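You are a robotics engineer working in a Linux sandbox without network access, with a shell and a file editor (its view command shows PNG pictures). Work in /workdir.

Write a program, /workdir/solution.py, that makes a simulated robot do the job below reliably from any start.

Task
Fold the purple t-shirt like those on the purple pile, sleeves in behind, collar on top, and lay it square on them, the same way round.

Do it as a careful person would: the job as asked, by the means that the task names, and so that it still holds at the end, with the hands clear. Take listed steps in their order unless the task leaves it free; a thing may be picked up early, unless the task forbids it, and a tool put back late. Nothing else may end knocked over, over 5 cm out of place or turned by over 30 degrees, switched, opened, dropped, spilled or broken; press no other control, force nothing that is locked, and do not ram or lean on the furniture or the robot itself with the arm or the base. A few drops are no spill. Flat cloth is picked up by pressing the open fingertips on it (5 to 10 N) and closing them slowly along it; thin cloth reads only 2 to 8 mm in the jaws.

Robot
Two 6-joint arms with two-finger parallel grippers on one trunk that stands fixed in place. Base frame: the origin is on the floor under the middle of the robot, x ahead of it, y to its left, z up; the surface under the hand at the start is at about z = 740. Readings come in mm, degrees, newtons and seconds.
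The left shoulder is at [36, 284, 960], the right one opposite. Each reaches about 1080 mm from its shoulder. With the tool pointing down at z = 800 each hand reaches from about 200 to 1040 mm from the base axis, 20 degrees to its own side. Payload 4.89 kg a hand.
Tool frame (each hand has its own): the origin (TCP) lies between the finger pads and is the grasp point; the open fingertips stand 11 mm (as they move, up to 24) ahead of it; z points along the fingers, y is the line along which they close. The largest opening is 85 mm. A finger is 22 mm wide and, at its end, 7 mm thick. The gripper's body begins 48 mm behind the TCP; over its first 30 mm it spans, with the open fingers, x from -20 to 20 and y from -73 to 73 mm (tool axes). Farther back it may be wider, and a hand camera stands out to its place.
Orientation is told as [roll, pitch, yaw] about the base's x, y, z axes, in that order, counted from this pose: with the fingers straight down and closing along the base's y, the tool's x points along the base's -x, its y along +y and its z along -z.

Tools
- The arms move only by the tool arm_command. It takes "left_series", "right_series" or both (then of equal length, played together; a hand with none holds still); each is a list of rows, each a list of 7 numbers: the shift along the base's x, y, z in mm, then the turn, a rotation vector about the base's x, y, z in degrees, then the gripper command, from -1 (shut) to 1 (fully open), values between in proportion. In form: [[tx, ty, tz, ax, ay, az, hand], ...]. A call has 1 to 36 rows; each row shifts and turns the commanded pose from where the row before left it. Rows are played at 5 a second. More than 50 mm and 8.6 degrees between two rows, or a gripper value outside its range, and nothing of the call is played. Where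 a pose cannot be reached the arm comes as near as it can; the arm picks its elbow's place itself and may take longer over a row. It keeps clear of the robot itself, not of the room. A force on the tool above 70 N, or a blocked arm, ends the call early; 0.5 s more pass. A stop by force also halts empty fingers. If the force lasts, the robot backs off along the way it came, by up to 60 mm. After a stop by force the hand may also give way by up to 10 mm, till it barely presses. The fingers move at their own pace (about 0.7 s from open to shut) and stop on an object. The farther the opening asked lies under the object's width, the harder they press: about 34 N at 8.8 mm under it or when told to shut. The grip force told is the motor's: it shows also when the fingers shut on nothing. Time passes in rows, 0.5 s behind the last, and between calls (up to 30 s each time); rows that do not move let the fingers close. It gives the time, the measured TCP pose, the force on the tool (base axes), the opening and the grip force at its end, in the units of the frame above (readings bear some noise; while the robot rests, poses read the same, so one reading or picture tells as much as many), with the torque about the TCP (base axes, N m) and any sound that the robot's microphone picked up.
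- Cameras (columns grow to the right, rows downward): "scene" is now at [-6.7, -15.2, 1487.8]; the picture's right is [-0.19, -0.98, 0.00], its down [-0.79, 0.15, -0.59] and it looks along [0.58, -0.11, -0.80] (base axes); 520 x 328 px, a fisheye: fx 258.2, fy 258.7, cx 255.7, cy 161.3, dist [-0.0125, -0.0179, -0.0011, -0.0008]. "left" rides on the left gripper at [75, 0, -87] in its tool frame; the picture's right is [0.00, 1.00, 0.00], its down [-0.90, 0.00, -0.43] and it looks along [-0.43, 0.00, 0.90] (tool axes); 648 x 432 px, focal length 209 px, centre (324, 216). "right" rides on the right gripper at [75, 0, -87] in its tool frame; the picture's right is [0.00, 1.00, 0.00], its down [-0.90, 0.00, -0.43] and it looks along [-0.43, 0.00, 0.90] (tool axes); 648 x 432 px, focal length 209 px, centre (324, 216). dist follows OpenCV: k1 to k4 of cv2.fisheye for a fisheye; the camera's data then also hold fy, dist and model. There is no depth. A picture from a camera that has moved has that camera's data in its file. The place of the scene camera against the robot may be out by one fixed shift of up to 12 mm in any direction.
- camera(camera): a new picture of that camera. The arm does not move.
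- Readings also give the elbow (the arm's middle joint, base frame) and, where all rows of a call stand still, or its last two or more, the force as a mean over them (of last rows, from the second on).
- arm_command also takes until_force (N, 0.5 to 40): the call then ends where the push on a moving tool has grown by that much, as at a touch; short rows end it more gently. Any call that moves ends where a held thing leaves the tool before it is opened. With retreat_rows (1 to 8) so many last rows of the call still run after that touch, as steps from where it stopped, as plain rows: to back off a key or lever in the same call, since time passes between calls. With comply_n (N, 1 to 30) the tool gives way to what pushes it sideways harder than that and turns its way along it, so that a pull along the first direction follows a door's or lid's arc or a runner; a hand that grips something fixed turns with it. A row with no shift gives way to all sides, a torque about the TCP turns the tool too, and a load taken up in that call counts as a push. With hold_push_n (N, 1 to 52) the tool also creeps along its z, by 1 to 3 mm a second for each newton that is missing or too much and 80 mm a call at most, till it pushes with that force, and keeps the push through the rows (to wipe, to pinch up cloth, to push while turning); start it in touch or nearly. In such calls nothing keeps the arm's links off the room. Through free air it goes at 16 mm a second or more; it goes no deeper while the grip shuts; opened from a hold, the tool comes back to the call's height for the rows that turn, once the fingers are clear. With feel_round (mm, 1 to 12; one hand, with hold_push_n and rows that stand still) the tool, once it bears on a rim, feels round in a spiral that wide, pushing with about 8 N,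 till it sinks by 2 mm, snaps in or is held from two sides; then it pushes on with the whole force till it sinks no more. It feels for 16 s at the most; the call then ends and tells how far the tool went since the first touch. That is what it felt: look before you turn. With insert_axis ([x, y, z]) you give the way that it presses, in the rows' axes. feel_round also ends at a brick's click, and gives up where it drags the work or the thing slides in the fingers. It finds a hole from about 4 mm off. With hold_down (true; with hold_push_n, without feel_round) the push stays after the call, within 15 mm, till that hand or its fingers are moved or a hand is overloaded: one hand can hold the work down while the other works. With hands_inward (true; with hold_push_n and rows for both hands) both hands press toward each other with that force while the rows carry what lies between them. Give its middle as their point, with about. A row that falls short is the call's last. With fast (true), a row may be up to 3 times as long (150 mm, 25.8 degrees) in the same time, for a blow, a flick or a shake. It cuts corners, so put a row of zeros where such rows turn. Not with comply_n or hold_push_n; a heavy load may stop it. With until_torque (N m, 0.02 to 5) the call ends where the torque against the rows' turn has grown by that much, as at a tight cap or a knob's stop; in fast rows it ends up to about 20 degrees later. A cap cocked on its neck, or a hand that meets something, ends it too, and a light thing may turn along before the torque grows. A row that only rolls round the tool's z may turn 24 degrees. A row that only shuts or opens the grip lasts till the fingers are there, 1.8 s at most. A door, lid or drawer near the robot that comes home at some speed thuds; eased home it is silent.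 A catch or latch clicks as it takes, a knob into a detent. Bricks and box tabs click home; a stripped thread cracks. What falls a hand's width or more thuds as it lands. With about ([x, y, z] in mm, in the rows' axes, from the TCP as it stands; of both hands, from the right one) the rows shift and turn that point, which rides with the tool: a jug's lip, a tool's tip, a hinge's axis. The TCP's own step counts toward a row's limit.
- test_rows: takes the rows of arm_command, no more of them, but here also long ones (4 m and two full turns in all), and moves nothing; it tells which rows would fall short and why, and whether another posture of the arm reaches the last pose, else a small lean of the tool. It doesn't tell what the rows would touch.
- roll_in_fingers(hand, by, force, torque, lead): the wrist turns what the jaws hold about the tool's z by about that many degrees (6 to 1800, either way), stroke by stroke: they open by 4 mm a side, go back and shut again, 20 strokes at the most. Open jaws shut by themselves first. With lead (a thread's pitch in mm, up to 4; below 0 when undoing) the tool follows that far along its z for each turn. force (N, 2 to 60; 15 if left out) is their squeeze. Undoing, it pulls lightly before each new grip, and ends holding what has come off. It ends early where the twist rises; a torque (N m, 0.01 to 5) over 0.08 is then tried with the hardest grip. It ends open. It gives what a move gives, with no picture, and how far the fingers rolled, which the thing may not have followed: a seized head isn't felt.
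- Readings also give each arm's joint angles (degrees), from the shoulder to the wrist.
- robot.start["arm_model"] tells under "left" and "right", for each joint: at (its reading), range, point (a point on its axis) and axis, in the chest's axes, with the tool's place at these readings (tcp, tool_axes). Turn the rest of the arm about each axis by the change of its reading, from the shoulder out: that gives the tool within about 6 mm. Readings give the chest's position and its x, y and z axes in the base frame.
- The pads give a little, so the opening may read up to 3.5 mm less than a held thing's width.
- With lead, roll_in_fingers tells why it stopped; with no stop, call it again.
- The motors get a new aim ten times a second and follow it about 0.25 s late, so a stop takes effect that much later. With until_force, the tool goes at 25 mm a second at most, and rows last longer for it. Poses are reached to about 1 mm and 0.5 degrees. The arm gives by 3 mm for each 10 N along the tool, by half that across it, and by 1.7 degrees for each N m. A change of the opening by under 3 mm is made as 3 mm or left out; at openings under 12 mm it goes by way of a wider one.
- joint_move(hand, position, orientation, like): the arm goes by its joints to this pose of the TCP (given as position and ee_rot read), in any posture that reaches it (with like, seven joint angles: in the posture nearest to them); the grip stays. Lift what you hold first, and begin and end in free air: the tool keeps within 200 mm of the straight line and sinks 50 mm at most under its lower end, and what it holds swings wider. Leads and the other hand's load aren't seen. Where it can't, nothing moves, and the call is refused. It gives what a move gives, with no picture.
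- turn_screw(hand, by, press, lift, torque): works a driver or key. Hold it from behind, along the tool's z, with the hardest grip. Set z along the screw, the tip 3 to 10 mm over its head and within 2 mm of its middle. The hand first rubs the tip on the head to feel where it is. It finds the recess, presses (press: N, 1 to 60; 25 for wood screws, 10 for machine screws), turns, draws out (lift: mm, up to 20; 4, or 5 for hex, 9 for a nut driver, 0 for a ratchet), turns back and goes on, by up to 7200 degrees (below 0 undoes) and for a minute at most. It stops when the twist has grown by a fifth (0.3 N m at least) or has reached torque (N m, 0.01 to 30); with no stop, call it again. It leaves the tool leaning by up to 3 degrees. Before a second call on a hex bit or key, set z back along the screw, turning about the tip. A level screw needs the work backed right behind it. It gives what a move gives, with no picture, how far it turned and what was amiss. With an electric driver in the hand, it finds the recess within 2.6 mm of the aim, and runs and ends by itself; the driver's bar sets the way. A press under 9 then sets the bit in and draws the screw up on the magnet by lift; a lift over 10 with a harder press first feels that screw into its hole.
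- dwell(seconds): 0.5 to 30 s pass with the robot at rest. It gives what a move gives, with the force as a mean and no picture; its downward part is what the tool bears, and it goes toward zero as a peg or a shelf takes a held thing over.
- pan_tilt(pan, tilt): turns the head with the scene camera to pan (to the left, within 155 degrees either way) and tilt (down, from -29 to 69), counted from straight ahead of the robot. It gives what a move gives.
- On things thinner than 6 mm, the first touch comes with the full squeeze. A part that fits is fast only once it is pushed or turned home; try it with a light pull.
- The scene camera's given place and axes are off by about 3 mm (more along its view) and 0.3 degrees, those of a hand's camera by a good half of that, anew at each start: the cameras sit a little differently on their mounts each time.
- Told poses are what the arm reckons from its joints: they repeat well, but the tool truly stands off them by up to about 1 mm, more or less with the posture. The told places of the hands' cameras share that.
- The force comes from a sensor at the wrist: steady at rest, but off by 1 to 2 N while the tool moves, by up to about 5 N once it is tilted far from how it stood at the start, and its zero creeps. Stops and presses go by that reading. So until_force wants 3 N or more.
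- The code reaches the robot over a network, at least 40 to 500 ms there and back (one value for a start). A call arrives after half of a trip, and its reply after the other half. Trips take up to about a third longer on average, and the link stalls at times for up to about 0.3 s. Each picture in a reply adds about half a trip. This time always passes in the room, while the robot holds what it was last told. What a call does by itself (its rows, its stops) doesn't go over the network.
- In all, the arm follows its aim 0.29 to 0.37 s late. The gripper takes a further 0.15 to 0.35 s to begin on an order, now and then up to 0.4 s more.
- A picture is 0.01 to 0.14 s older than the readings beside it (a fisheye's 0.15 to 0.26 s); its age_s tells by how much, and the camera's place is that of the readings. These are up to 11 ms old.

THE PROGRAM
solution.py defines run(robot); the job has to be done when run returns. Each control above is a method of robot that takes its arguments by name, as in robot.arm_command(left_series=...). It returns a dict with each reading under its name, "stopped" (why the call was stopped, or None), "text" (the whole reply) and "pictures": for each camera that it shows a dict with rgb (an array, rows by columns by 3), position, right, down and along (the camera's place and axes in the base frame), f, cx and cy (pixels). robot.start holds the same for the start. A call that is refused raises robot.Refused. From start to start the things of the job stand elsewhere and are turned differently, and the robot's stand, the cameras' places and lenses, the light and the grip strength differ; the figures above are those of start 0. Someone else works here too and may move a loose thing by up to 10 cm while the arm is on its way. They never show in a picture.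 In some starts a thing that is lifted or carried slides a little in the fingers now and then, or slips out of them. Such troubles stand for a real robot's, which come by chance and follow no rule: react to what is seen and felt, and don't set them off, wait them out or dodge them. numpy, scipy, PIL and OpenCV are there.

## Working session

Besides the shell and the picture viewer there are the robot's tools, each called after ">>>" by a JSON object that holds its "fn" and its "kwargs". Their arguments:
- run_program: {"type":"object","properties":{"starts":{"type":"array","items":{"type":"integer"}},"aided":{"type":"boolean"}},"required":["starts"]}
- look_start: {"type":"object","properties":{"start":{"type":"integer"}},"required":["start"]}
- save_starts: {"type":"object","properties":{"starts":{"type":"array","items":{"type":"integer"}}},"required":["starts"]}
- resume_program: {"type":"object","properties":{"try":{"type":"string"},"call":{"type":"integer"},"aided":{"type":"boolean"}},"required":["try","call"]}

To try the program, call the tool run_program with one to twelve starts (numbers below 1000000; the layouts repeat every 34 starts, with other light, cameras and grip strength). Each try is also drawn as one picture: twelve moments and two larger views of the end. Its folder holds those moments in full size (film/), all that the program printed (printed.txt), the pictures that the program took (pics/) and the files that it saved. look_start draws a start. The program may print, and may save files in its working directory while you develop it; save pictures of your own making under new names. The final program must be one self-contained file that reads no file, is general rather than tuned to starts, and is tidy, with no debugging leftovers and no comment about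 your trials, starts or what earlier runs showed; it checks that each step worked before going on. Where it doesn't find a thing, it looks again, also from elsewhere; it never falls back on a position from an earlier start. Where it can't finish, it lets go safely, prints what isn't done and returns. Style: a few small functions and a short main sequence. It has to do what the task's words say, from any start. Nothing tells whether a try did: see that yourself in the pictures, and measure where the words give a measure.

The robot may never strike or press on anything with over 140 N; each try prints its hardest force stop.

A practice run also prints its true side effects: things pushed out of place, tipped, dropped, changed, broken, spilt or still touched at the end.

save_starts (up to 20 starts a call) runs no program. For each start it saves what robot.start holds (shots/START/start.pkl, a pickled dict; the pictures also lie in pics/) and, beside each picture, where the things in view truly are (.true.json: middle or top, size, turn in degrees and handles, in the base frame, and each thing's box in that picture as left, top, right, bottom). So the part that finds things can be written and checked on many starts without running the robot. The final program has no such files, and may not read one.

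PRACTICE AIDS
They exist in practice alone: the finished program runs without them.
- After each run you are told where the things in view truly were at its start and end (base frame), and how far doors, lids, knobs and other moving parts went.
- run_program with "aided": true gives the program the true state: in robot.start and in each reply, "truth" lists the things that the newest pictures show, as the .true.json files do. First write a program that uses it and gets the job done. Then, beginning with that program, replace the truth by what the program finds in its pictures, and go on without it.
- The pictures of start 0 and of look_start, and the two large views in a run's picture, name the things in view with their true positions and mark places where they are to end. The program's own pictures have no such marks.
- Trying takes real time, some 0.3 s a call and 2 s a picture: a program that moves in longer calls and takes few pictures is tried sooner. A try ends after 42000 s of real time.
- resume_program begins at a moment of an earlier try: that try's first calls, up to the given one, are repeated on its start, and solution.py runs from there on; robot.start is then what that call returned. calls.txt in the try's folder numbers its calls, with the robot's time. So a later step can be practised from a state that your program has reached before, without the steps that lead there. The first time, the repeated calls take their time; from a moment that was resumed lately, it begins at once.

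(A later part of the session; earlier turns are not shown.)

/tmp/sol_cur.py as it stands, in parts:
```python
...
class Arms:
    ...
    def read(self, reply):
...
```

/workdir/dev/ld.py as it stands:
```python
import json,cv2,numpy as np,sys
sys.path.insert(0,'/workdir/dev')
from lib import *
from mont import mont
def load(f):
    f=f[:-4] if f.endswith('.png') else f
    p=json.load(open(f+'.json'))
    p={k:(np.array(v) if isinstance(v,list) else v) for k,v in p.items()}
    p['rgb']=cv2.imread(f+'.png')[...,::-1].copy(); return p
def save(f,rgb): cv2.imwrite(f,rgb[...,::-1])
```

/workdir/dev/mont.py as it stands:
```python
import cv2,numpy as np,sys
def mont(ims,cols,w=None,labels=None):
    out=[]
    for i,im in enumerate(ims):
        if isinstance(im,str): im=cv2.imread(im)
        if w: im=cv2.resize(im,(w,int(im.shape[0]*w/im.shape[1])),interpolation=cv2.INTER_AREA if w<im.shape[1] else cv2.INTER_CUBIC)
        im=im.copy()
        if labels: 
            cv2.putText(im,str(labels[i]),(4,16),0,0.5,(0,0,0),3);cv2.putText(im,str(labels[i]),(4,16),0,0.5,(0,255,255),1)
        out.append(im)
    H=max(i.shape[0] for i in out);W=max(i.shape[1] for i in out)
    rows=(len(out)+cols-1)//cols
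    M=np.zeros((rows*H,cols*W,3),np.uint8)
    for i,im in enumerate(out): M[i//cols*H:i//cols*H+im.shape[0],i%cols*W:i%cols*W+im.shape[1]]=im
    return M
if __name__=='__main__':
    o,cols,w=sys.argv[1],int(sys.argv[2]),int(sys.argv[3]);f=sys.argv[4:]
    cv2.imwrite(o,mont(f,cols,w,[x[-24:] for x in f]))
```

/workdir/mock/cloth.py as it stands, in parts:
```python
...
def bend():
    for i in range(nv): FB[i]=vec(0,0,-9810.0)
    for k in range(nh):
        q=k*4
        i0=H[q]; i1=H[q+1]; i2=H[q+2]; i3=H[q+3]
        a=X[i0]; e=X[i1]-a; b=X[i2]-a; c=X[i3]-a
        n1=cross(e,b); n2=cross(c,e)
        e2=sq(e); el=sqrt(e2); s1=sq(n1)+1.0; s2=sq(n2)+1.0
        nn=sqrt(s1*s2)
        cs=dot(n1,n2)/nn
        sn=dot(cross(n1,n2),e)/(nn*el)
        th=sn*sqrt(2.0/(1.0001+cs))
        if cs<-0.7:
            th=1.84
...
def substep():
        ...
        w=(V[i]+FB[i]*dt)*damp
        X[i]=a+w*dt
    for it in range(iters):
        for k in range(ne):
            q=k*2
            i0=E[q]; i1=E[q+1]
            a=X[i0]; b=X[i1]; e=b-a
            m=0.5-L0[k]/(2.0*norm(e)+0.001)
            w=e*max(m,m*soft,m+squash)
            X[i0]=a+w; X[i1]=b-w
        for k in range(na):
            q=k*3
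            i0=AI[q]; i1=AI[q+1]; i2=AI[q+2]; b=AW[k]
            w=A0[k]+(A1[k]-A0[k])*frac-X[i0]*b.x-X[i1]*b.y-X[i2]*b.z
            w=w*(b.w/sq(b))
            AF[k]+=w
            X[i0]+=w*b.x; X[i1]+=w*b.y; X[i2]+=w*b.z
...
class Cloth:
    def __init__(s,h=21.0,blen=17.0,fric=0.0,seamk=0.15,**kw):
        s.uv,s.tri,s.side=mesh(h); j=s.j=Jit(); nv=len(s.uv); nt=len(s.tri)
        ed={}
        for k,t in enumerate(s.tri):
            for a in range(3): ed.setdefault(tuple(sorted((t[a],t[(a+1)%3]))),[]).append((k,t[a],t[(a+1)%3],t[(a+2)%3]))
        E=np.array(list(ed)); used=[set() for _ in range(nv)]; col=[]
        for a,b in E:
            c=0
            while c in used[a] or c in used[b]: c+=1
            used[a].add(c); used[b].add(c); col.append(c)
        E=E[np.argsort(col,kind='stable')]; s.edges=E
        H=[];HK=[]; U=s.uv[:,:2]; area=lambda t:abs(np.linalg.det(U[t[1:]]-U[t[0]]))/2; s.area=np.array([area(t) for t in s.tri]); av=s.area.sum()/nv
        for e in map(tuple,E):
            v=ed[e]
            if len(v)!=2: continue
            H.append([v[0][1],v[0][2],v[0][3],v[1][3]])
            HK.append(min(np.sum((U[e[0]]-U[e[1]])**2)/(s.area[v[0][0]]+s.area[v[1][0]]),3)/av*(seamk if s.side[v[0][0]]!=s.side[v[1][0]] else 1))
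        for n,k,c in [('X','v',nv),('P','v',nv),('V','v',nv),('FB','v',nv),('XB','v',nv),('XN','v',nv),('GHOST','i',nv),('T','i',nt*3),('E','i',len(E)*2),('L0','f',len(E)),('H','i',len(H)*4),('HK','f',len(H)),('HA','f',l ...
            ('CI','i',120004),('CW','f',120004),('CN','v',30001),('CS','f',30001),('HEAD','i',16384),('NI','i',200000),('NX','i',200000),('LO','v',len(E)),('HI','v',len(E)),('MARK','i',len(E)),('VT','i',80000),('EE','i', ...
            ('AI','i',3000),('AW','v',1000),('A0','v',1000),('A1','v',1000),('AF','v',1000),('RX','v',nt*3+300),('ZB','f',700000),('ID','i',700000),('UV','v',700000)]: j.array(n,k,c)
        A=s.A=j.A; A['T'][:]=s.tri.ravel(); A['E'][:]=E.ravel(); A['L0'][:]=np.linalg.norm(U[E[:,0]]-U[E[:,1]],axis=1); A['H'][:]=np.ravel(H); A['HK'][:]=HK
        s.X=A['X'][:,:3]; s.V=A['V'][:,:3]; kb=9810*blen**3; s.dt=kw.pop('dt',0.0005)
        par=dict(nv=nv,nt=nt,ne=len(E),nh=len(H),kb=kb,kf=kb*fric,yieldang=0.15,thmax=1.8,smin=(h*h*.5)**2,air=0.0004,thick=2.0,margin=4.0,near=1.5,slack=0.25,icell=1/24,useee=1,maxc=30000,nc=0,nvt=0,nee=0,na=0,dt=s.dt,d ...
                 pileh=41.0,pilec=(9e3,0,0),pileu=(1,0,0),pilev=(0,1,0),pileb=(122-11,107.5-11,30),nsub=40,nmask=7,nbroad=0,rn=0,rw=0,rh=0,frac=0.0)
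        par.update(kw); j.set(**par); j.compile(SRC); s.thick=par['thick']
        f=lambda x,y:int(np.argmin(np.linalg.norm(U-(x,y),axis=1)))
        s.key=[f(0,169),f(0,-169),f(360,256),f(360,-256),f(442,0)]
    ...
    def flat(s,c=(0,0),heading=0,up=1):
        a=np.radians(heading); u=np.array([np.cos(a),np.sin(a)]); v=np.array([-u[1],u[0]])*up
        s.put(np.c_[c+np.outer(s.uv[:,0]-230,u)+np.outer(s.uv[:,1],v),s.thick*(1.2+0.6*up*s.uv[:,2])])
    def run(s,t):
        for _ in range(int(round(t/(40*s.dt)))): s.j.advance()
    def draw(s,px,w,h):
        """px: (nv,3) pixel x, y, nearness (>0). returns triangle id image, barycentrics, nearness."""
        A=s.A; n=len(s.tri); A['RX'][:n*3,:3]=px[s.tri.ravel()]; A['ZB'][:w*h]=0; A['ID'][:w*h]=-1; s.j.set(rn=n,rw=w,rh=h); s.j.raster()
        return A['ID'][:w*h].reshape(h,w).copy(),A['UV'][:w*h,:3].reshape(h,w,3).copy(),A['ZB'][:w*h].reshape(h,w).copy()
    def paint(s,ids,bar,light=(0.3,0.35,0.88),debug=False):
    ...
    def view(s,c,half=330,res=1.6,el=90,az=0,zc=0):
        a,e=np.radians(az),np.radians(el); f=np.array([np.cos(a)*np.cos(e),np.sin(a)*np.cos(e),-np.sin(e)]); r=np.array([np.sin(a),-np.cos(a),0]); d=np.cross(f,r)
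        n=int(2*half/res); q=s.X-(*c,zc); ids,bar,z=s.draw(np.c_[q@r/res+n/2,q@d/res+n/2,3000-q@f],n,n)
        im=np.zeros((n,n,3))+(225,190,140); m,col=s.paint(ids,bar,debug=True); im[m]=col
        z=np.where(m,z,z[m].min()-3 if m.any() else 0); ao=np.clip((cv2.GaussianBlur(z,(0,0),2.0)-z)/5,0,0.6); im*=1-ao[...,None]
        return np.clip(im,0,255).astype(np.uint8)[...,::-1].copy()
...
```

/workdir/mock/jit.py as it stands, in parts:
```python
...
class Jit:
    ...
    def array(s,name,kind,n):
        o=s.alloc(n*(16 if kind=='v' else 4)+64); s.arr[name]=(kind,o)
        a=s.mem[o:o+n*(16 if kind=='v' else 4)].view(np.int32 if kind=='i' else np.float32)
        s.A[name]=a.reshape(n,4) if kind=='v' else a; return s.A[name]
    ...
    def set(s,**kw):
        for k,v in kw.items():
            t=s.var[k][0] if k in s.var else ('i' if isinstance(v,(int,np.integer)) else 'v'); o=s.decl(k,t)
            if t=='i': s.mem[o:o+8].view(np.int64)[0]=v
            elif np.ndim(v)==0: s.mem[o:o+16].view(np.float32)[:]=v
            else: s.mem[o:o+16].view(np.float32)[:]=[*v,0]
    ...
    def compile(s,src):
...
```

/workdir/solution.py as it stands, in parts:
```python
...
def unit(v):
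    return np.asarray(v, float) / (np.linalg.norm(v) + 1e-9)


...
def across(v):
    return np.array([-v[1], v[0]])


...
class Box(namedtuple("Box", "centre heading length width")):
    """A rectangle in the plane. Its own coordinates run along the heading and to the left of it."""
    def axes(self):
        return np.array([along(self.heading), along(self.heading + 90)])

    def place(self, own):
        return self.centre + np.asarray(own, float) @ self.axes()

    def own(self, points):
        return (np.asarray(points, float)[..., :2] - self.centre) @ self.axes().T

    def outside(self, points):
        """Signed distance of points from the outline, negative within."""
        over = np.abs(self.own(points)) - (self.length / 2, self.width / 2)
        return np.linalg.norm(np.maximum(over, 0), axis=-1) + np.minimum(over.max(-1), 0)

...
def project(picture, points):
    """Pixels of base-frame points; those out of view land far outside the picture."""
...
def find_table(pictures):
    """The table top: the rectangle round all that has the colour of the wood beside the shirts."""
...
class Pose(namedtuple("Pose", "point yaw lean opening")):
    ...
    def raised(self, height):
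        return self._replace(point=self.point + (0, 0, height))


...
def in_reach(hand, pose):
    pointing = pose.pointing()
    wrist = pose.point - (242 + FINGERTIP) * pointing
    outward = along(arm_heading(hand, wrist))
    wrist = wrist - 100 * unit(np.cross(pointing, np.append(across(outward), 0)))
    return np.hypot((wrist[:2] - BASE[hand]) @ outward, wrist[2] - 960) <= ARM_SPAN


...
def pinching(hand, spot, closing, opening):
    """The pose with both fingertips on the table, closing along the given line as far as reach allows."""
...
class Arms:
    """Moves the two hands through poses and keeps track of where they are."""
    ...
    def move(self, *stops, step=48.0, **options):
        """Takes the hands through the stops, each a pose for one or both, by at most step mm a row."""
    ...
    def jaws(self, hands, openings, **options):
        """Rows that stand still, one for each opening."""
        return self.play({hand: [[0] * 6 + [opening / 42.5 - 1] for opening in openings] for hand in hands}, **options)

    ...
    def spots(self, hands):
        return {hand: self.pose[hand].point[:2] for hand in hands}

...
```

View /tmp/m.png

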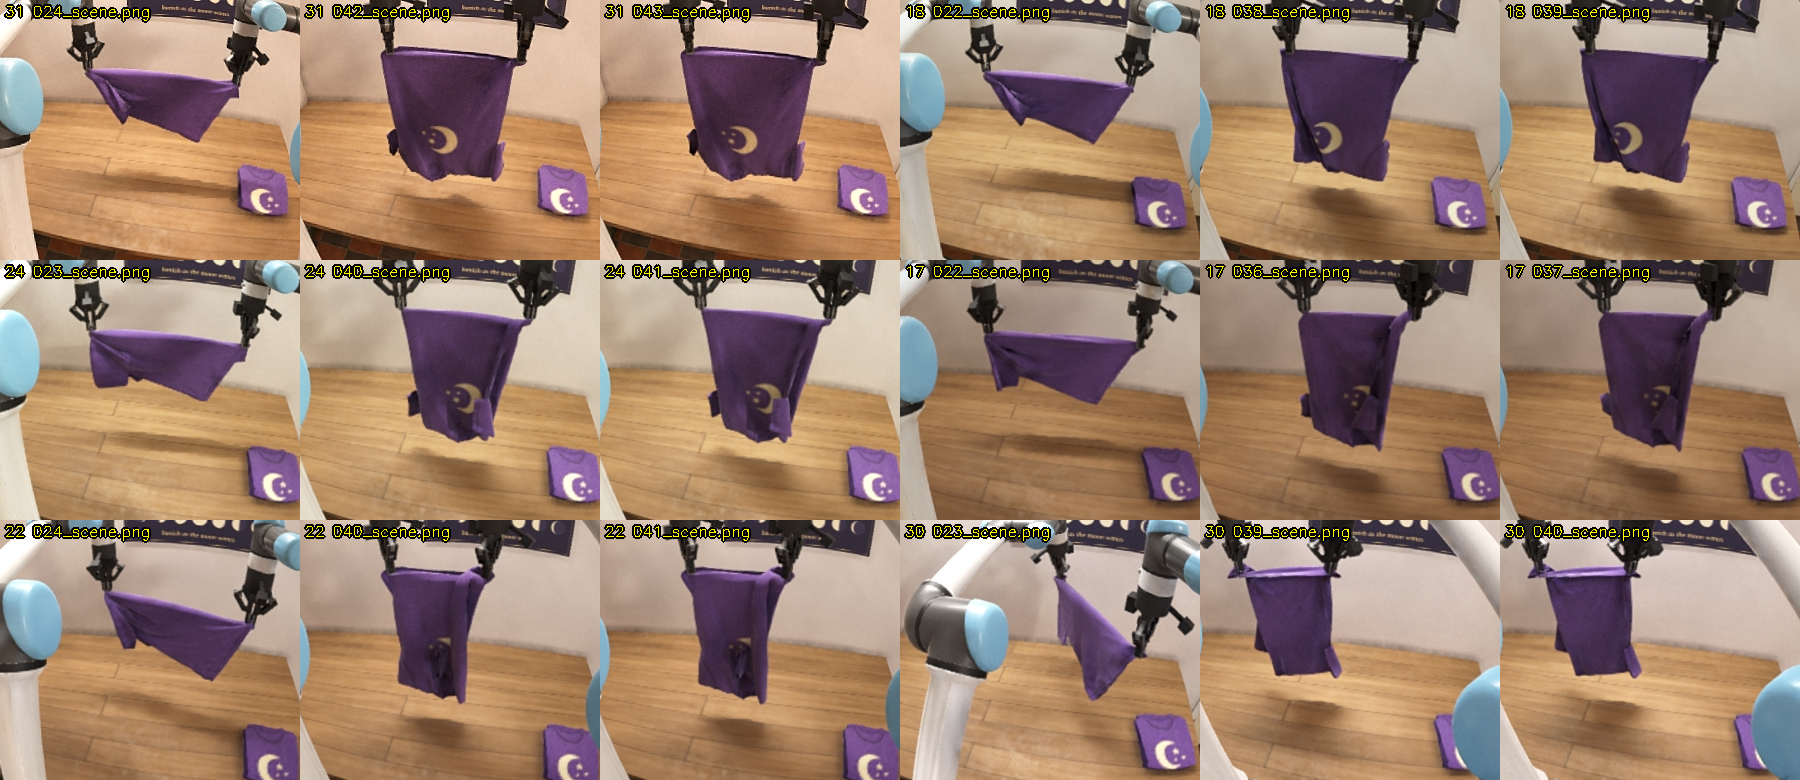

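```bash
cd /workdir/mock && sed -i 's/rn=0,rw=0,rh=0,frac=0.0)/rn=0,rw=0,rh=0,frac=0.0,p=0.0,w0=0.0,w1=0.0,w2=0.0,w3=0.0)/' cloth.py && python3 cloth.py
```

```text
752 1436
flat 0.4867820739746094 [666, 1396, 3922, 116] 70.5204 59.74204
drop 1.1345710754394531 [601, 1312, 3910, 409] 124.41253 60.319042
752 1436
flat 0.4812929630279541 [876, 1583, 4399, 118] 41.485783 56.46216
drop 1.0292205810546875 [572, 1274, 3567, 398] 36.14807 63.683823
752 1436
flat 0.5015771389007568 [716, 1338, 3710, 123] 151.26419 50.3325
drop 1.0698480606079102 [819, 1451, 3930, 442] 33.447266 73.26001
752 1436
flat 0.5649845600128174 [679, 1106, 2894, 170] 232.80333 55.317066
drop 1.2086012363433838 [917, 1491, 4165, 516] 236.19078 75.628654
```

```bash
cd /workdir/mock && python3 - <<'E'
s=open('cloth.py').read()
s=s.replace("    for i in range(nv): FB[i]=vec(0,0,-9810.0)\n","    for i in range(nv):\n        FB[i]=vec(0,0,-9810.0); P[i]=X[i]+V[i]*lead\n")
s=s.replace("a=X[i0]; e=X[i1]-a; b=X[i2]-a; c=X[i3]-a","a=P[i0]; e=P[i1]-a; b=P[i2]-a; c=P[i3]-a")
s=s.replace("frac=0.0,p=","lead=0.0015,frac=0.0,p=")
open('cloth.py','w').write(s)
E
python3 cloth.py
```

```text
752 1436
flat 0.4733867645263672 [828, 1532, 4312, 111] 90.705864 55.362705
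drop 0.996328592300415 [793, 1421, 4244, 359] 135.94055 61.332516
752 1436
flat 0.5250716209411621 [693, 1380, 3814, 121] 25.380133 61.070625
drop 0.9973251819610596 [660, 1390, 3806, 395] 40.588375 72.2157
752 1436
flat 0.423917293548584 [813, 1422, 3733, 105] 14.9765005 57.080666
drop 0.8457968235015869 [664, 1151, 3233, 348] 78.53699 77.95034
752 1436
flat 0.5232903957366943 [1098, 1515, 3976, 147] 70.19043 53.480965
drop 1.0306951999664307 [805, 1247, 3446, 454] 6.813049 80.71931
```

View /tmp/m.png

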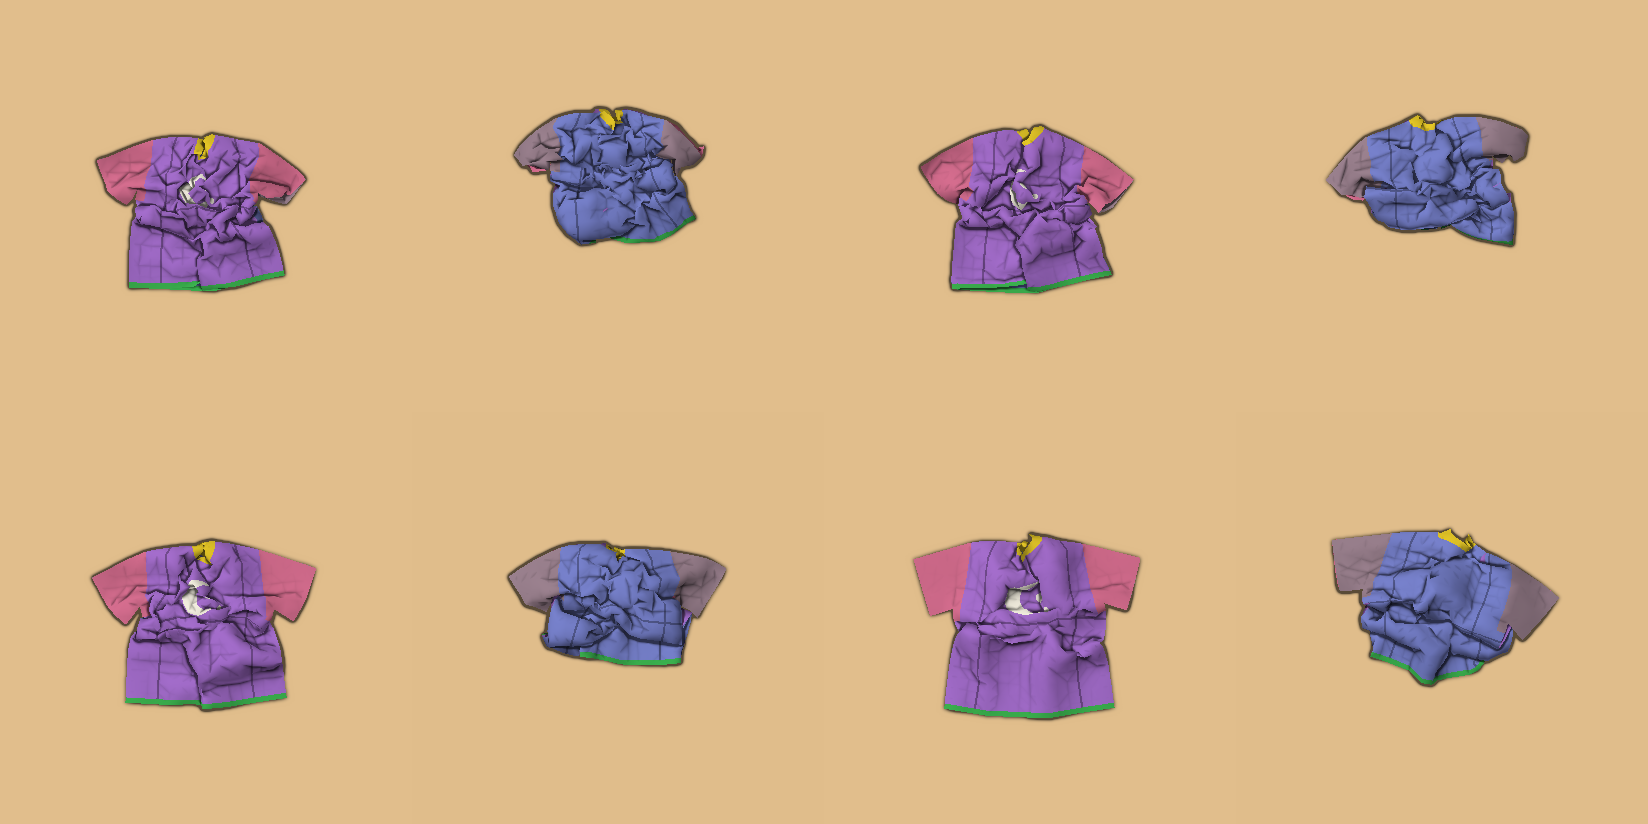

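```bash
cd /workdir/mock && sed -i 's/w=e\*max(m,m\*soft,m+squash)/w=e*max(m,min(m*soft,m+squash))/' cloth.py && python3 cloth.py
```

```text
752 1436
flat 0.20716452598571777 [3674, 3867, 9335, 1] 0.15258789 5.0389338
drop 1.173738956451416 [856, 1722, 4953, 322] 33.63037 88.45204
752 1436
flat 0.20866751670837402 [3672, 3867, 9335, 1] 0.15258789 5.0361896
drop 1.0371687412261963 [1101, 1986, 5384, 298] 125.610344 86.666374
752 1436
flat 0.21207189559936523 [3677, 3867, 9335, 1] 0.15258789 5.0340505
drop 1.203040599822998 [1664, 2502, 6592, 339] 10.377883 60.32541
752 1436
flat 0.21068882942199707 [3678, 3867, 9335, 1] 0.15258789 5.0145936
drop 1.2256603240966797 [2879, 4616, 11468, 288] 23.67401 55.600025
```

View /tmp/m.png

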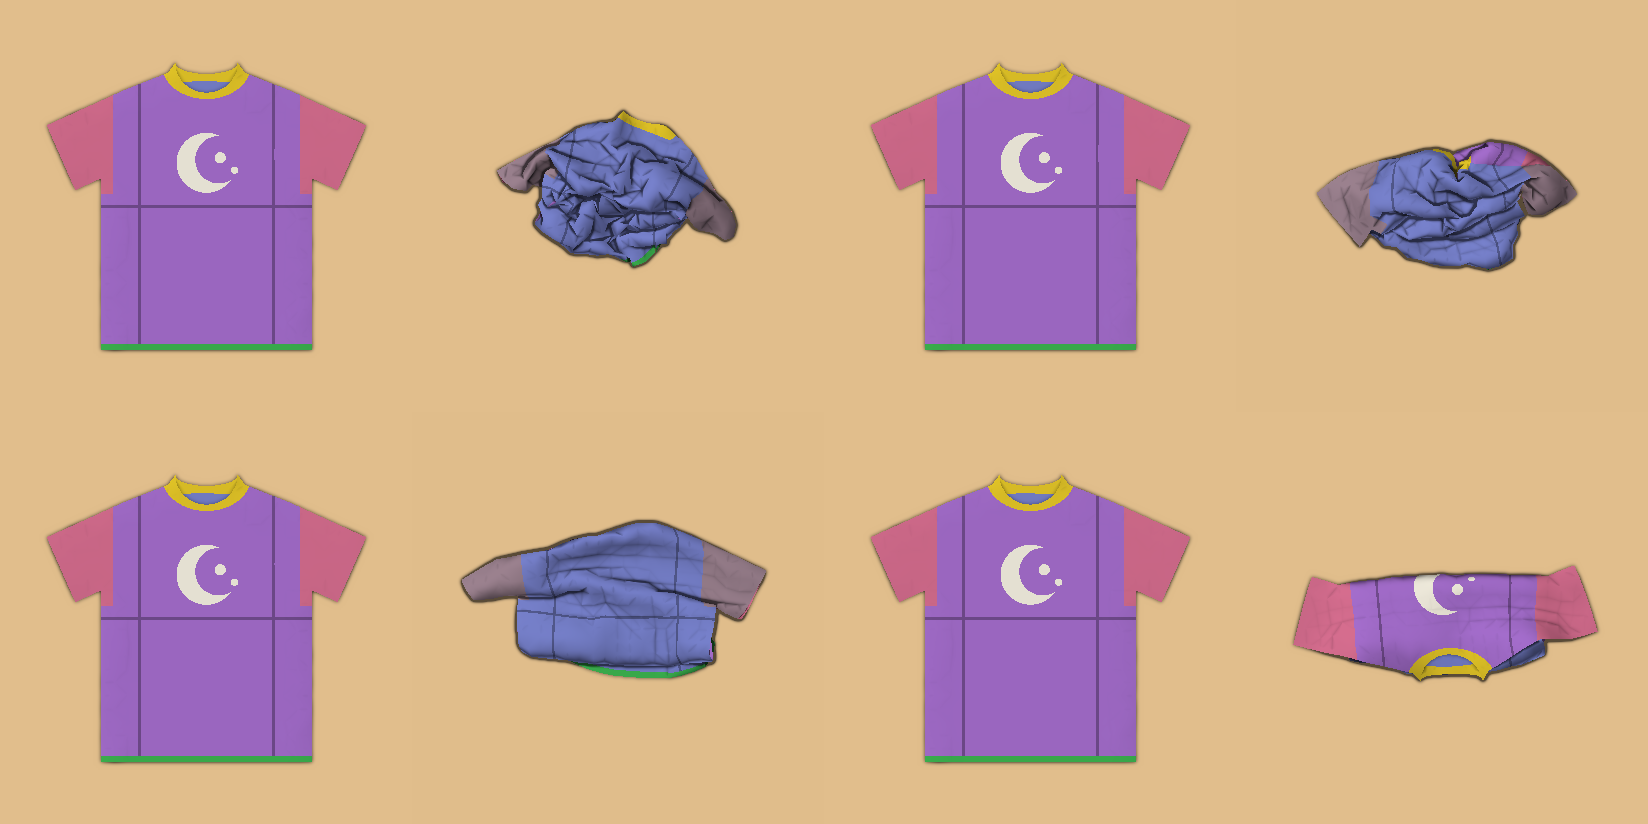

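```bash
cd /workdir/mock && cat > world.py <<'E'
import sys,pickle,json,numpy as np,cv2
sys.path[:0]=['/workdir/dev','/workdir/mock']
from scipy.spatial.transform import Rotation as Rot
from cloth import Cloth
from mont import mont
import mk
S0=mk.module(only='abd')
HANDS=('left','right'); R0=np.diag([-1.,1,-1]); Z=740.
def tipz(w): return np.interp(w,[0,30,45,60,85],[24,23.5,21.8,18.9,10.9])
def layout(n):
    st=pickle.load(open('/workdir/shots/%d/start.pkl'%n,'rb')); T=json.load(open('/workdir/shots/%d/pics/000_scene.true.json'%n))['things']
    P=sorted([t for t in T if t['name'].startswith('folded')],key=lambda t:-t['centre'][2]); tee=[t for t in T if t['name']=='purple t-shirt'][0]
    return st,[S0.Box(np.array(p['centre'][:2]),p['yaw']+90,244,215) for p in P],tee,S0.find_table(st['pictures'].values())
def segdist(p1,q1,p2,q2):
    t=np.linspace(0,1,9)[:,None]; return np.linalg.norm((p1+(q1-p1)*t)[:,None]-(p2+(q2-p2)*t)[None],axis=-1).min()
class World:
    class Refused(Exception): pass
    def __init__(s,n=0,seed=0,layers=9,slip=0.0,**kw):
        s.st,s.piles,s.tee,s.table=layout(n); s.pile=s.piles[0]; s.c=Cloth(**kw); s.rng=np.random.RandomState(seed); s.layers=layers; s.slip=slip
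        s.c.j.set(pilec=(*s.pile.centre,0),pileu=(*s.pile.axes()[0],0),pilev=(*s.pile.axes()[1],0))
        s.p={h:np.array(s.st[h+'_position'],float) for h in HANDS}; s.r={h:Rot.from_euler('xyz',s.st[h+'_ee_rot'],degrees=True) for h in HANDS}
        s.w={h:85. for h in HANDS}; s.want=dict(s.w); s.hold={h:None for h in HANDS}; s.t=0.; s.quiet=0; s.notes=[]; s.F={h:np.zeros(3) for h in HANDS}; s.film=[]; s.every=None; s.npinch=0
        s.scene={k:v for k,v in s.st['pictures']['scene'].items() if k!='rgb'}; s.head=list(s.st['head pan, tilt']); s.rays={}; s.pinches=[]
    def note(s,x):
        if not s.notes or s.notes[-1][1][:12]!=x[:12] or s.t-s.notes[-1][0]>5: s.notes.append((round(s.t,1),x))
    def begin(s):
        s.start={**s.st,**s.reply()}; s.start['pictures']={k:s.picture(k) for k in('scene',*HANDS)}; return s
    def reply(s,stopped=None):
        o={'clock':s.t,'stopped':stopped,'text':stopped or '','pictures':{}}
        for h in HANDS:
            o[h+'_position']=s.p[h].tolist(); o[h+'_ee_rot']=s.r[h].as_euler('xyz',degrees=True).tolist(); o[h+'_contact_force']=s.F[h].tolist()
            o[h+'_opening']=max(s.w[h],1.6+.4*s.hold[h]['n']) if s.hold[h] else s.w[h]
        k=s.c.X[s.c.key]+(0,0,Z); o['truth']=[{'name':'purple t-shirt','own_corners':k[:4].tolist(),'neck':k[4].tolist(),'centre':(s.c.X.mean(0)+(0,0,Z)).tolist()}]
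        return o
    def M(s,h): return s.r[h].as_matrix()@R0
    def under(s,xy):
        X=s.c.X; t=s.c.tri; a=X[t[:,0]]; ab=X[t[:,1]]-a; ac=X[t[:,2]]-a; ap=xy-a[:,:2]; det=ab[:,0]*ac[:,1]-ab[:,1]*ac[:,0]+1e-9
        u=(ap[:,0]*ac[:,1]-ap[:,1]*ac[:,0])/det; v=(ab[:,0]*ap[:,1]-ab[:,1]*ap[:,0])/det; k=np.flatnonzero((u>=0)&(v>=0)&(u+v<=1))
        z=a[k,2]+ab[k,2]*u[k]+ac[k,2]*v[k]; return [(k[i],np.array([1-u[k[i]]-v[k[i]],u[k[i]],v[k[i]]]),z[i]) for i in np.argsort(z) if z[i]<s.floor(xy)+70]
    def floor(s,xy): return 41. if s.pile.outside(xy)<0 else 0.
    def grab(s,h):
        M=s.M(h); w=s.w[h]; tip=s.p[h]+M[:,2]*tipz(w)-(0,0,Z); y=S0.unit(M[:2,1]); x=S0.across(y); pts=[]; n=0
        for sg in(1,-1):
            for a in(-8,0,8):
                hit=s.under(tip[:2]+sg*y*(w/2+1.5)+a*x)[-s.layers:]; n+=len(hit)*(a==0)
                pts+=[(k,b,sg,a,i,len(hit)) for i,(k,b,z) in enumerate(hit)]
        between=sum(len(s.under(tip[:2]+y*u+a*x))>0 for u in np.arange(-w/2+1,w/2,2) for a in(-8,0,8))*2/3
        if not pts or between<9: s.note('missed pinch '+h); return
        P=np.array([b@s.c.X[s.c.tri[k]] for k,b,*_ in pts]); uv=np.array([b@s.c.uv[s.c.tri[k],:2] for k,b,*_ in pts])
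        end=np.array([[a*np.sign(x@M[:2,0]),sg*(1.5+s.c.thick*i),23] for k,b,sg,a,i,m in pts]); s.npinch+=1
        s.hold[h]=dict(k=[p[0] for p in pts],b=np.array([p[1] for p in pts]),loc=(P+(0,0,Z)-s.p[h])@M,end=end,w=w,n=n,last=P,sg=np.array([p[2] for p in pts]),open=None,
                       drop=s.t+s.rng.uniform(2,8) if s.rng.rand()<s.slip else 1e9)
        s.pinches.append((round(s.t),h,uv.round()))
    def tick(s):
        A=s.c.A; n=0; sl={}
        for h in HANDS:
            g=s.hold[h]
            if not g: continue
            f=np.clip(1-s.w[h]/g['w'],0,1) if g['open'] is None else 1; loc=g['loc']+(g['end']-g['loc'])*f
            if g['open'] is not None: loc=loc+np.outer(g['sg'],(0,s.w[h]/2,0))+(0,0,tipz(s.w[h])-24)
            P=s.p[h]+loc@s.M(h).T-(0,0,Z); m=len(P); sl[h]=slice(n,n+m)
            A['AI'][n*3:(n+m)*3]=s.c.tri[g['k']].ravel(); A['AW'][sl[h],:3]=g['b']; A['AW'][sl[h],3]=0.25; A['A0'][sl[h],:3]=g['last']; A['A1'][sl[h],:3]=P; g['last']=P; n+=m
            s.quiet=0
        s.c.j.set(na=n); s.t+=0.02
        if s.quiet<15:
            X=s.c.X.copy(); s.c.run(0.02); s.quiet=s.quiet+1 if np.abs(s.c.X-X).max()<0.12 else 0
        for h in HANDS: s.F[h]=0.7*s.F[h]-0.3*(A['AF'][sl[h],:3].sum(0)*(0.08/len(s.c.X))/s.c.dt**2/40/1000 if h in sl else 0)
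        if s.every and round(s.t/0.02)%round(s.every/0.02)==0: s.film.append(s.c.X.copy())
    def check(s):
        parts={}
        for h in HANDS:
            M=s.M(h); P=lambda *v:s.p[h]+M@v; tip=P(0,0,22)
            if not S0.in_reach(h,type('P',(),dict(point=tip-0.0*M[:,2],pointing=lambda _=None:M[:,2]))()): s.note('out of reach %s %s'%(h,tip.round()))
            yb=np.interp(s.w[h],[0,85],[25,52])
            parts[h]=[(P(0,0,15),P(0,0,-40),14+s.w[h]/2),(P(0,yb,-60),P(0,-yb,-60),22),(P(0,0,-100),P(0,0,-200),42),(P(85,-25,-100),P(85,25,-100),28),(P(0,0,-242),P(0,0,-290),60)]
            low=min(min(a[2],b[2])-r-Z-s.floor(a[:2]) for a,b,r in parts[h][1:])
            if low<0: s.note('hand body on table %s %.0f'%(h,low))
        d=min(segdist(a,b,c,e)-r-q for a,b,r in parts['left'] for c,e,q in parts['right'])
        if d<0: s.note('hands collide %.0f'%d)
    def arm_command(s,left_series=None,right_series=None,until_force=None,hold_push_n=None,fast=False,insert_axis=None,**kw):
        ser={h:np.array(v,float) for h,v in zip(HANDS,(left_series,right_series)) if v is not None}; N=len(next(iter(ser.values()))); k=3 if fast else 1
        for v in ser.values():
            if len(v)!=N or N>36 or np.linalg.norm(v[:,:3],axis=1).max()>50*k or np.linalg.norm(v[:,3:6],axis=1).max()>8.6*k or np.abs(v[:,6]).max()>1 or not np.isfinite(v).all(): raise s.Refused('rows')
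        if hold_push_n:
            for h in ser:
                tip=s.p[h]+s.M(h)[:,2]*tipz(s.w[h]); lean=np.hypot(*s.M(h)[:2,2]); dz=Z+s.floor(tip[:2])+3+11*lean-tip[2]
                s.p[h]=s.p[h]+(0,0,max(dz,-80))
        aim={h:[s.p[h].copy(),s.r[h]] for h in ser}; mid={h:s.p[h].copy() for h in ser}; F0={h:s.F[h].copy() for h in ser}; stop=None
        for i in range(N+1):
            row={h:(v[i] if i<N and not stop else np.r_[np.zeros(6),s.want[h]/42.5-1]) for h,v in ser.items()}
            n=25 if i==N else 10
            if until_force: n=max(n,int(max(np.linalg.norm(r[:3]) for r in row.values())/0.5))
            for h in ser: s.want[h]=(row[h][6]+1)*42.5
            if all(not r[:6].any() for r in row.values()): n=max(n,int(max(abs(s.want[h]-s.w[h]) for h in ser)/(0.8 if hold_push_n else 2.4))+1)
            if stop and i<N: continue
            for _ in range(n):
                for h in ser:
                    aim[h][0]+=row[h][:3]/n; mid[h]+=(aim[h][0]-mid[h])*0.28; s.p[h]=s.p[h]+(mid[h]-s.p[h])*0.28
                    if row[h][3:6].any(): s.r[h]=Rot.from_rotvec(row[h][3:6]/n,degrees=True)*s.r[h]
                    tip=s.p[h]+s.M(h)[:,2]*tipz(s.w[h]); height=tip[2]-Z-s.floor(tip[:2])-11*np.hypot(*s.M(h)[:2,2])
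                    if height<-6: s.note('pressed into table %s'%h)
                    if s.want[h]<s.w[h]-1 and s.hold[h] is None and hold_push_n and not getattr(s,'tried'+h,0): s.grab(h); setattr(s,'tried'+h,1)
                    if s.want[h]>s.w[h]+1:
                        setattr(s,'tried'+h,0)
                        if s.hold[h] and s.hold[h]['open'] is None:
                            if height<5 and np.hypot(*s.M(h)[:2,2])<0.75: s.hold[h]['open']=1
                            else: s.hold[h]=None
                    g=s.hold[h]
                    if g and g['open'] and (height>6 or s.w[h]>g['w']): s.hold[h]=None
                    r=0.8 if hold_push_n else 2.4; s.w[h]+=np.clip(s.want[h]-s.w[h],-r,r)
                    if g and s.t>g['drop'] and height>60: s.hold[h]=None; s.note('slip '+h); stop='stopped: a held thing left the tool'
                s.tick()
                if until_force and not stop and any(2.5*np.linalg.norm(s.F[h]-F0[h])>until_force for h in ser): stop='stopped: the force on the tool changed by as much as was asked'
                if stop and i<N: break
            s.check()
            for h in ser:
                if np.linalg.norm(s.F[h])>6: s.note('pulling hard %s %.0f'%(h,np.linalg.norm(s.F[h])))
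        return s.reply(stop)
    def dwell(s,seconds):
        for _ in range(int(seconds/0.02)): s.tick()
        return s.reply()
    def pan_tilt(s,pan,tilt):
        f=lambda p,t:Rot.from_euler('ZY',[p,t],degrees=True); R=f(pan,tilt)*f(*s.head).inv(); s.head=[pan,tilt]
        for k in('right','down','along'): s.scene[k]=R.apply(s.scene[k])
        return s.dwell(1.0)
    def camera(s,camera):
        o=s.dwell(0.2); o['pictures']={camera:s.picture(camera)}; return o
    def picture(s,cam):
        if cam=='scene': p=dict(s.scene); W,H=520,328
        else:
            M=s.M(cam); W,H=648,432; p=dict(position=s.p[cam]+M@(75,0,-87),right=M@(0,1,0),down=M@(-.9022,0,-.4313),along=M@(-.4313,0,.9022),f=209.,cx=324.,cy=216.)
        if cam not in s.rays:
            u,v=np.meshgrid((np.arange(W)+.5-p['cx'])/p['f'],(np.arange(H)+.5-p['cy'])/p['f']); r=np.hypot(u,v)+1e-9
            if cam=='scene':
                a=np.linspace(0,1.3,200); t=np.interp(r,a*np.polyval([*p['dist'][::-1],1],a*a),a); s.rays[cam]=np.stack([np.sin(t)*u/r,np.sin(t)*v/r,np.cos(t)],-1).astype('f4')
            else: s.rays[cam]=np.stack([u,v,u*0+1],-1).astype('f4')
        ax=np.array([p['right'],p['down'],p['along']],'f4'); d=s.rays[cam]@ax; o=np.array(p['position'],'f4'); dz=np.minimum(d[...,2],-1e-3)
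        at=lambda z:o[:2]+d[...,:2]*((Z+z-o[2])/dz)[...,None]
        im=np.zeros((H,W,3),'f4')+(110,100,95); im[s.table.outside(at(0))<0]=(225,180,125); depth=np.zeros((H,W),'f4')
        for z in(8,18,26,34,41):
            q=s.piles[int(z<20)%len(s.piles)]; xy=at(z); m=q.outside(xy)<0; im[m]=(165,110,205) if z==41 else (90,55,125); depth[m]=(dz/(Z+z-o[2]))[m]/(1 if cam!='scene' else 1)
        u=q.own(xy)+(70,0); im[m&(np.hypot(u[...,0],u[...,1])<62)&(np.hypot(u[...,0]-6,u[...,1]+26)>48)]=(245,240,225)
        X=s.c.X+(0,0,Z); px=S0.project(p,X.astype('f4')); dist=(X-o)@ax[2] if cam!='scene' else np.linalg.norm(X-o,axis=1)
        ids,bar,zb=s.c.draw(np.c_[np.clip(px,-2000,2000),np.where((dist>20)&(np.abs(px).max(1)<1900),1/np.maximum(dist,1),-1)],W,H); ids[zb<depth*0.995]=-1
        m,col=s.c.paint(ids,bar); im[m]=col
        if cam!='scene': im[FINGERS[s.w[cam]>42]]=35
        p['rgb']=np.clip(cv2.GaussianBlur(im,(0,0),0.9)+s.rng.randn(H,W,1)*3,0,255).astype(np.uint8); return p
    def top(s,c=None,half=300,res=1.6,**kw):
        return s.c.view(s.c.X[:,:2].mean(0) if c is None else c,half,res,**kw)
FINGERS={k:np.zeros((432,648),bool) for k in(False,True)}
for k in FINGERS: FINGERS[k][300:,200:450]=True
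E
cat > ../dev/mk.py <<'E'
import sys,glob,os
def source(tail=None,only=None):
    s=''.join(open(f).read() for f in sorted(glob.glob('/workdir/src/*.py')) if not only or os.path.basename(f)[0] in only)
    return s+(open(tail).read() if tail else '')
def module(tail=None,only=None):
    import types,linecache
    m=types.ModuleType('sol'); src=source(tail,only); name='<sol %s %s>'%(tail,only); linecache.cache[name]=(len(src),None,src.splitlines(True),name); exec(compile(src,name,'exec'),m.__dict__); return m
if __name__=='__main__':
    open('/workdir/solution.py','w').write(source(sys.argv[1] if len(sys.argv)>1 else None))
E
cat > t1.py <<'E'
from world import *
import time
S=mk.module(); globals().update({k:v for k,v in vars(S).items() if k[0]!='_'})
def pinch(A,grasps,w=36):
    P={h:pinching(h,s,c,w) for h,(s,c) in grasps.items()}
    A.move({h:p.raised(90) for h,p in P.items()},{h:p.raised(7) for h,p in P.items()})
    A.jaws(P,[w,0],hold_push_n=7,insert_axis=[0,0,-1])
def lean(A,spots,z,v): return {h:A.pose[h]._replace(point=np.append(p,740+z),lean=np.array(v,float)) for h,p in spots.items()}
def test(bl,tilt=0,back=0,**kw):
    W=World(0,blen=bl,**kw); W.c.j.set(pilec=(9e3,0,0)); W.pile=Box(np.array([9e3,0]),0,1,1); W.c.flat((600,100),90); W.c.run(0.3); W.begin(); A=Arms(W); ims=[]
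    F=Box(np.array([600,100-230.]),90,0,0)
    pinch(A,{'left':(F.place((412,107)),F.axes()[1]),'right':(F.place((14,107)),F.axes()[1])})
    at=lambda y,z,t=0:lean(A,{'left':F.place((412,y)),'right':F.place((14,y))},z,-t*F.axes()[1])
    A.move(at(20,150),at(-100,400),step=40); W.dwell(1); ims.append(W.top(el=0,az=0,zc=200))
    A.move(at(-100,360),at(-200,225),step=30); ims.append(W.top(el=25,az=90,zc=100)); A.move(at(-200,205),step=30)
    A.move(at(-130,190),at(-50,120,-tilt/2),at(10,40,-tilt),at(25+back,10+tilt/6,-tilt),step=30);  ims.append(W.top(el=25,az=90,zc=100))
    A.jaws(HANDS,[30]); A.move({h:A.pose[h].raised(100) for h in HANDS}); ims.append(W.top()); ims.append(W.top(el=-90)); print(bl,W.notes,W.t); return ims
if __name__=='__main__':
    t=time.time(); ims=[]
    for bl,tilt in((12,0),(16,0),(16,-40),(20,-40)): ims+=test(bl,tilt)
    cv2.imwrite('/tmp/m.png',mont(ims,5)); print(time.time()-t)
E
python3 t1.py
```

```text
12 [] 16.77999999999973
16 [] 16.77999999999973
16 [(15.2, 'pulling hard left 7')] 16.77999999999973
20 [(15.2, 'pulling hard left 6')] 16.77999999999973
22.20802903175354
```

View /tmp/m.png

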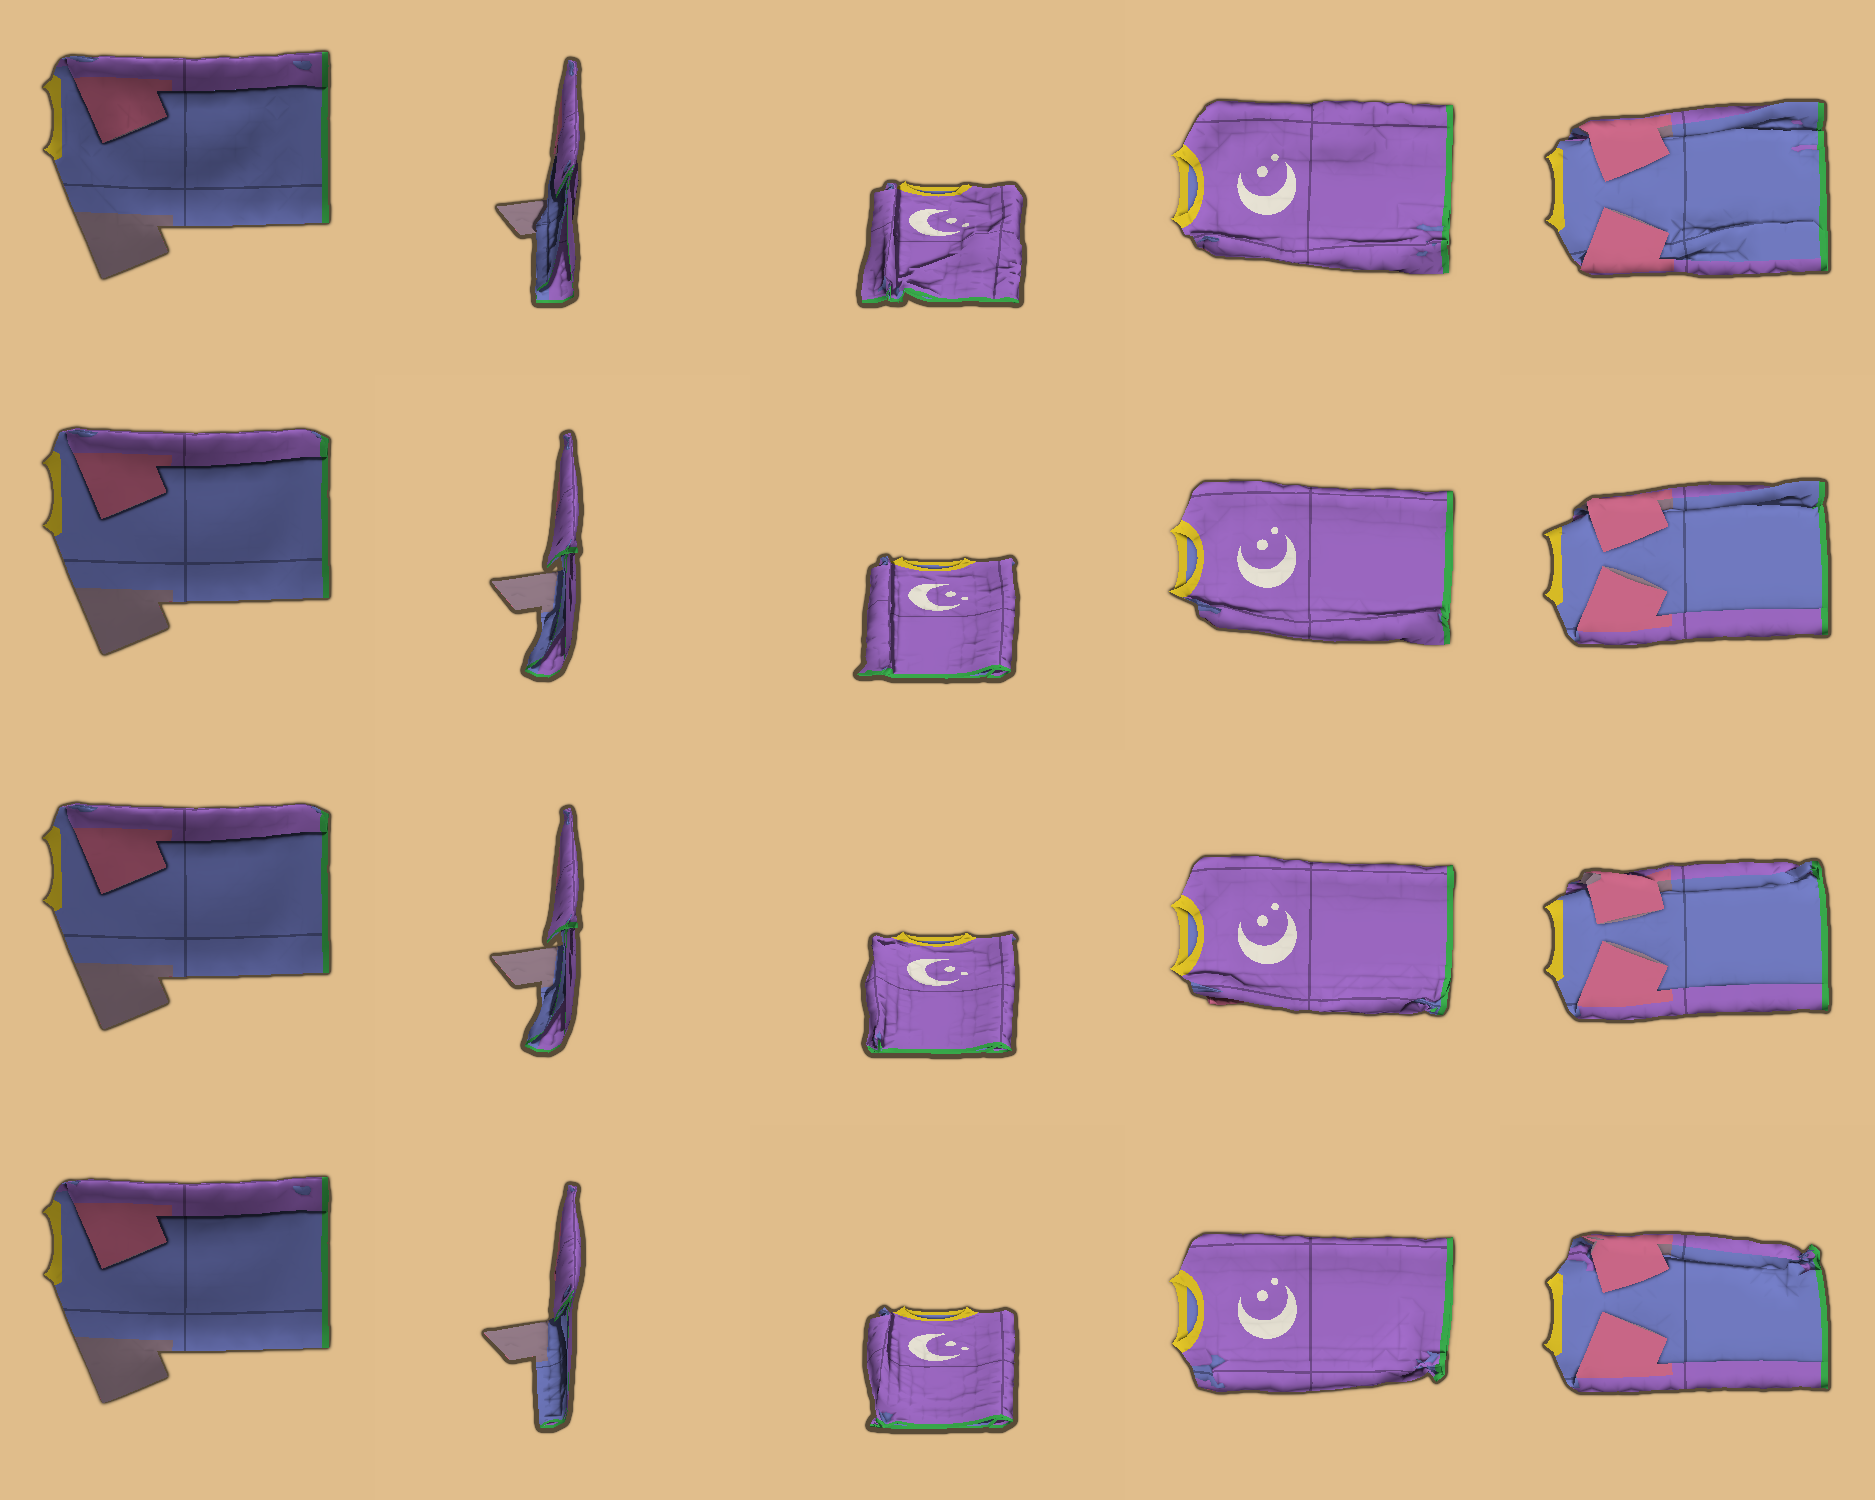

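```bash
cd /workdir; python3 - <<'E'
import sys;sys.path.insert(0,'dev')
from ld import *
fs=['runs/007_start31/pics/107_left.png','runs/007_start31/pics/117_left.png','runs/007_start30/pics/096_right.png','runs/007_start18/pics/085_right.png','runs/007_start31/pics/135_right.png','runs/007_start31/pics/126_scene.png']
ims=[cv2.imread(f) for f in fs]
ims=[i[20:270,170:480] for i in ims[:4]]+[ims[4][:380,90:560],ims[5][60:260,250:498]]
cv2.imwrite('/tmp/m.png',mont(ims,3,620))
E
```

```text
(no output)
```

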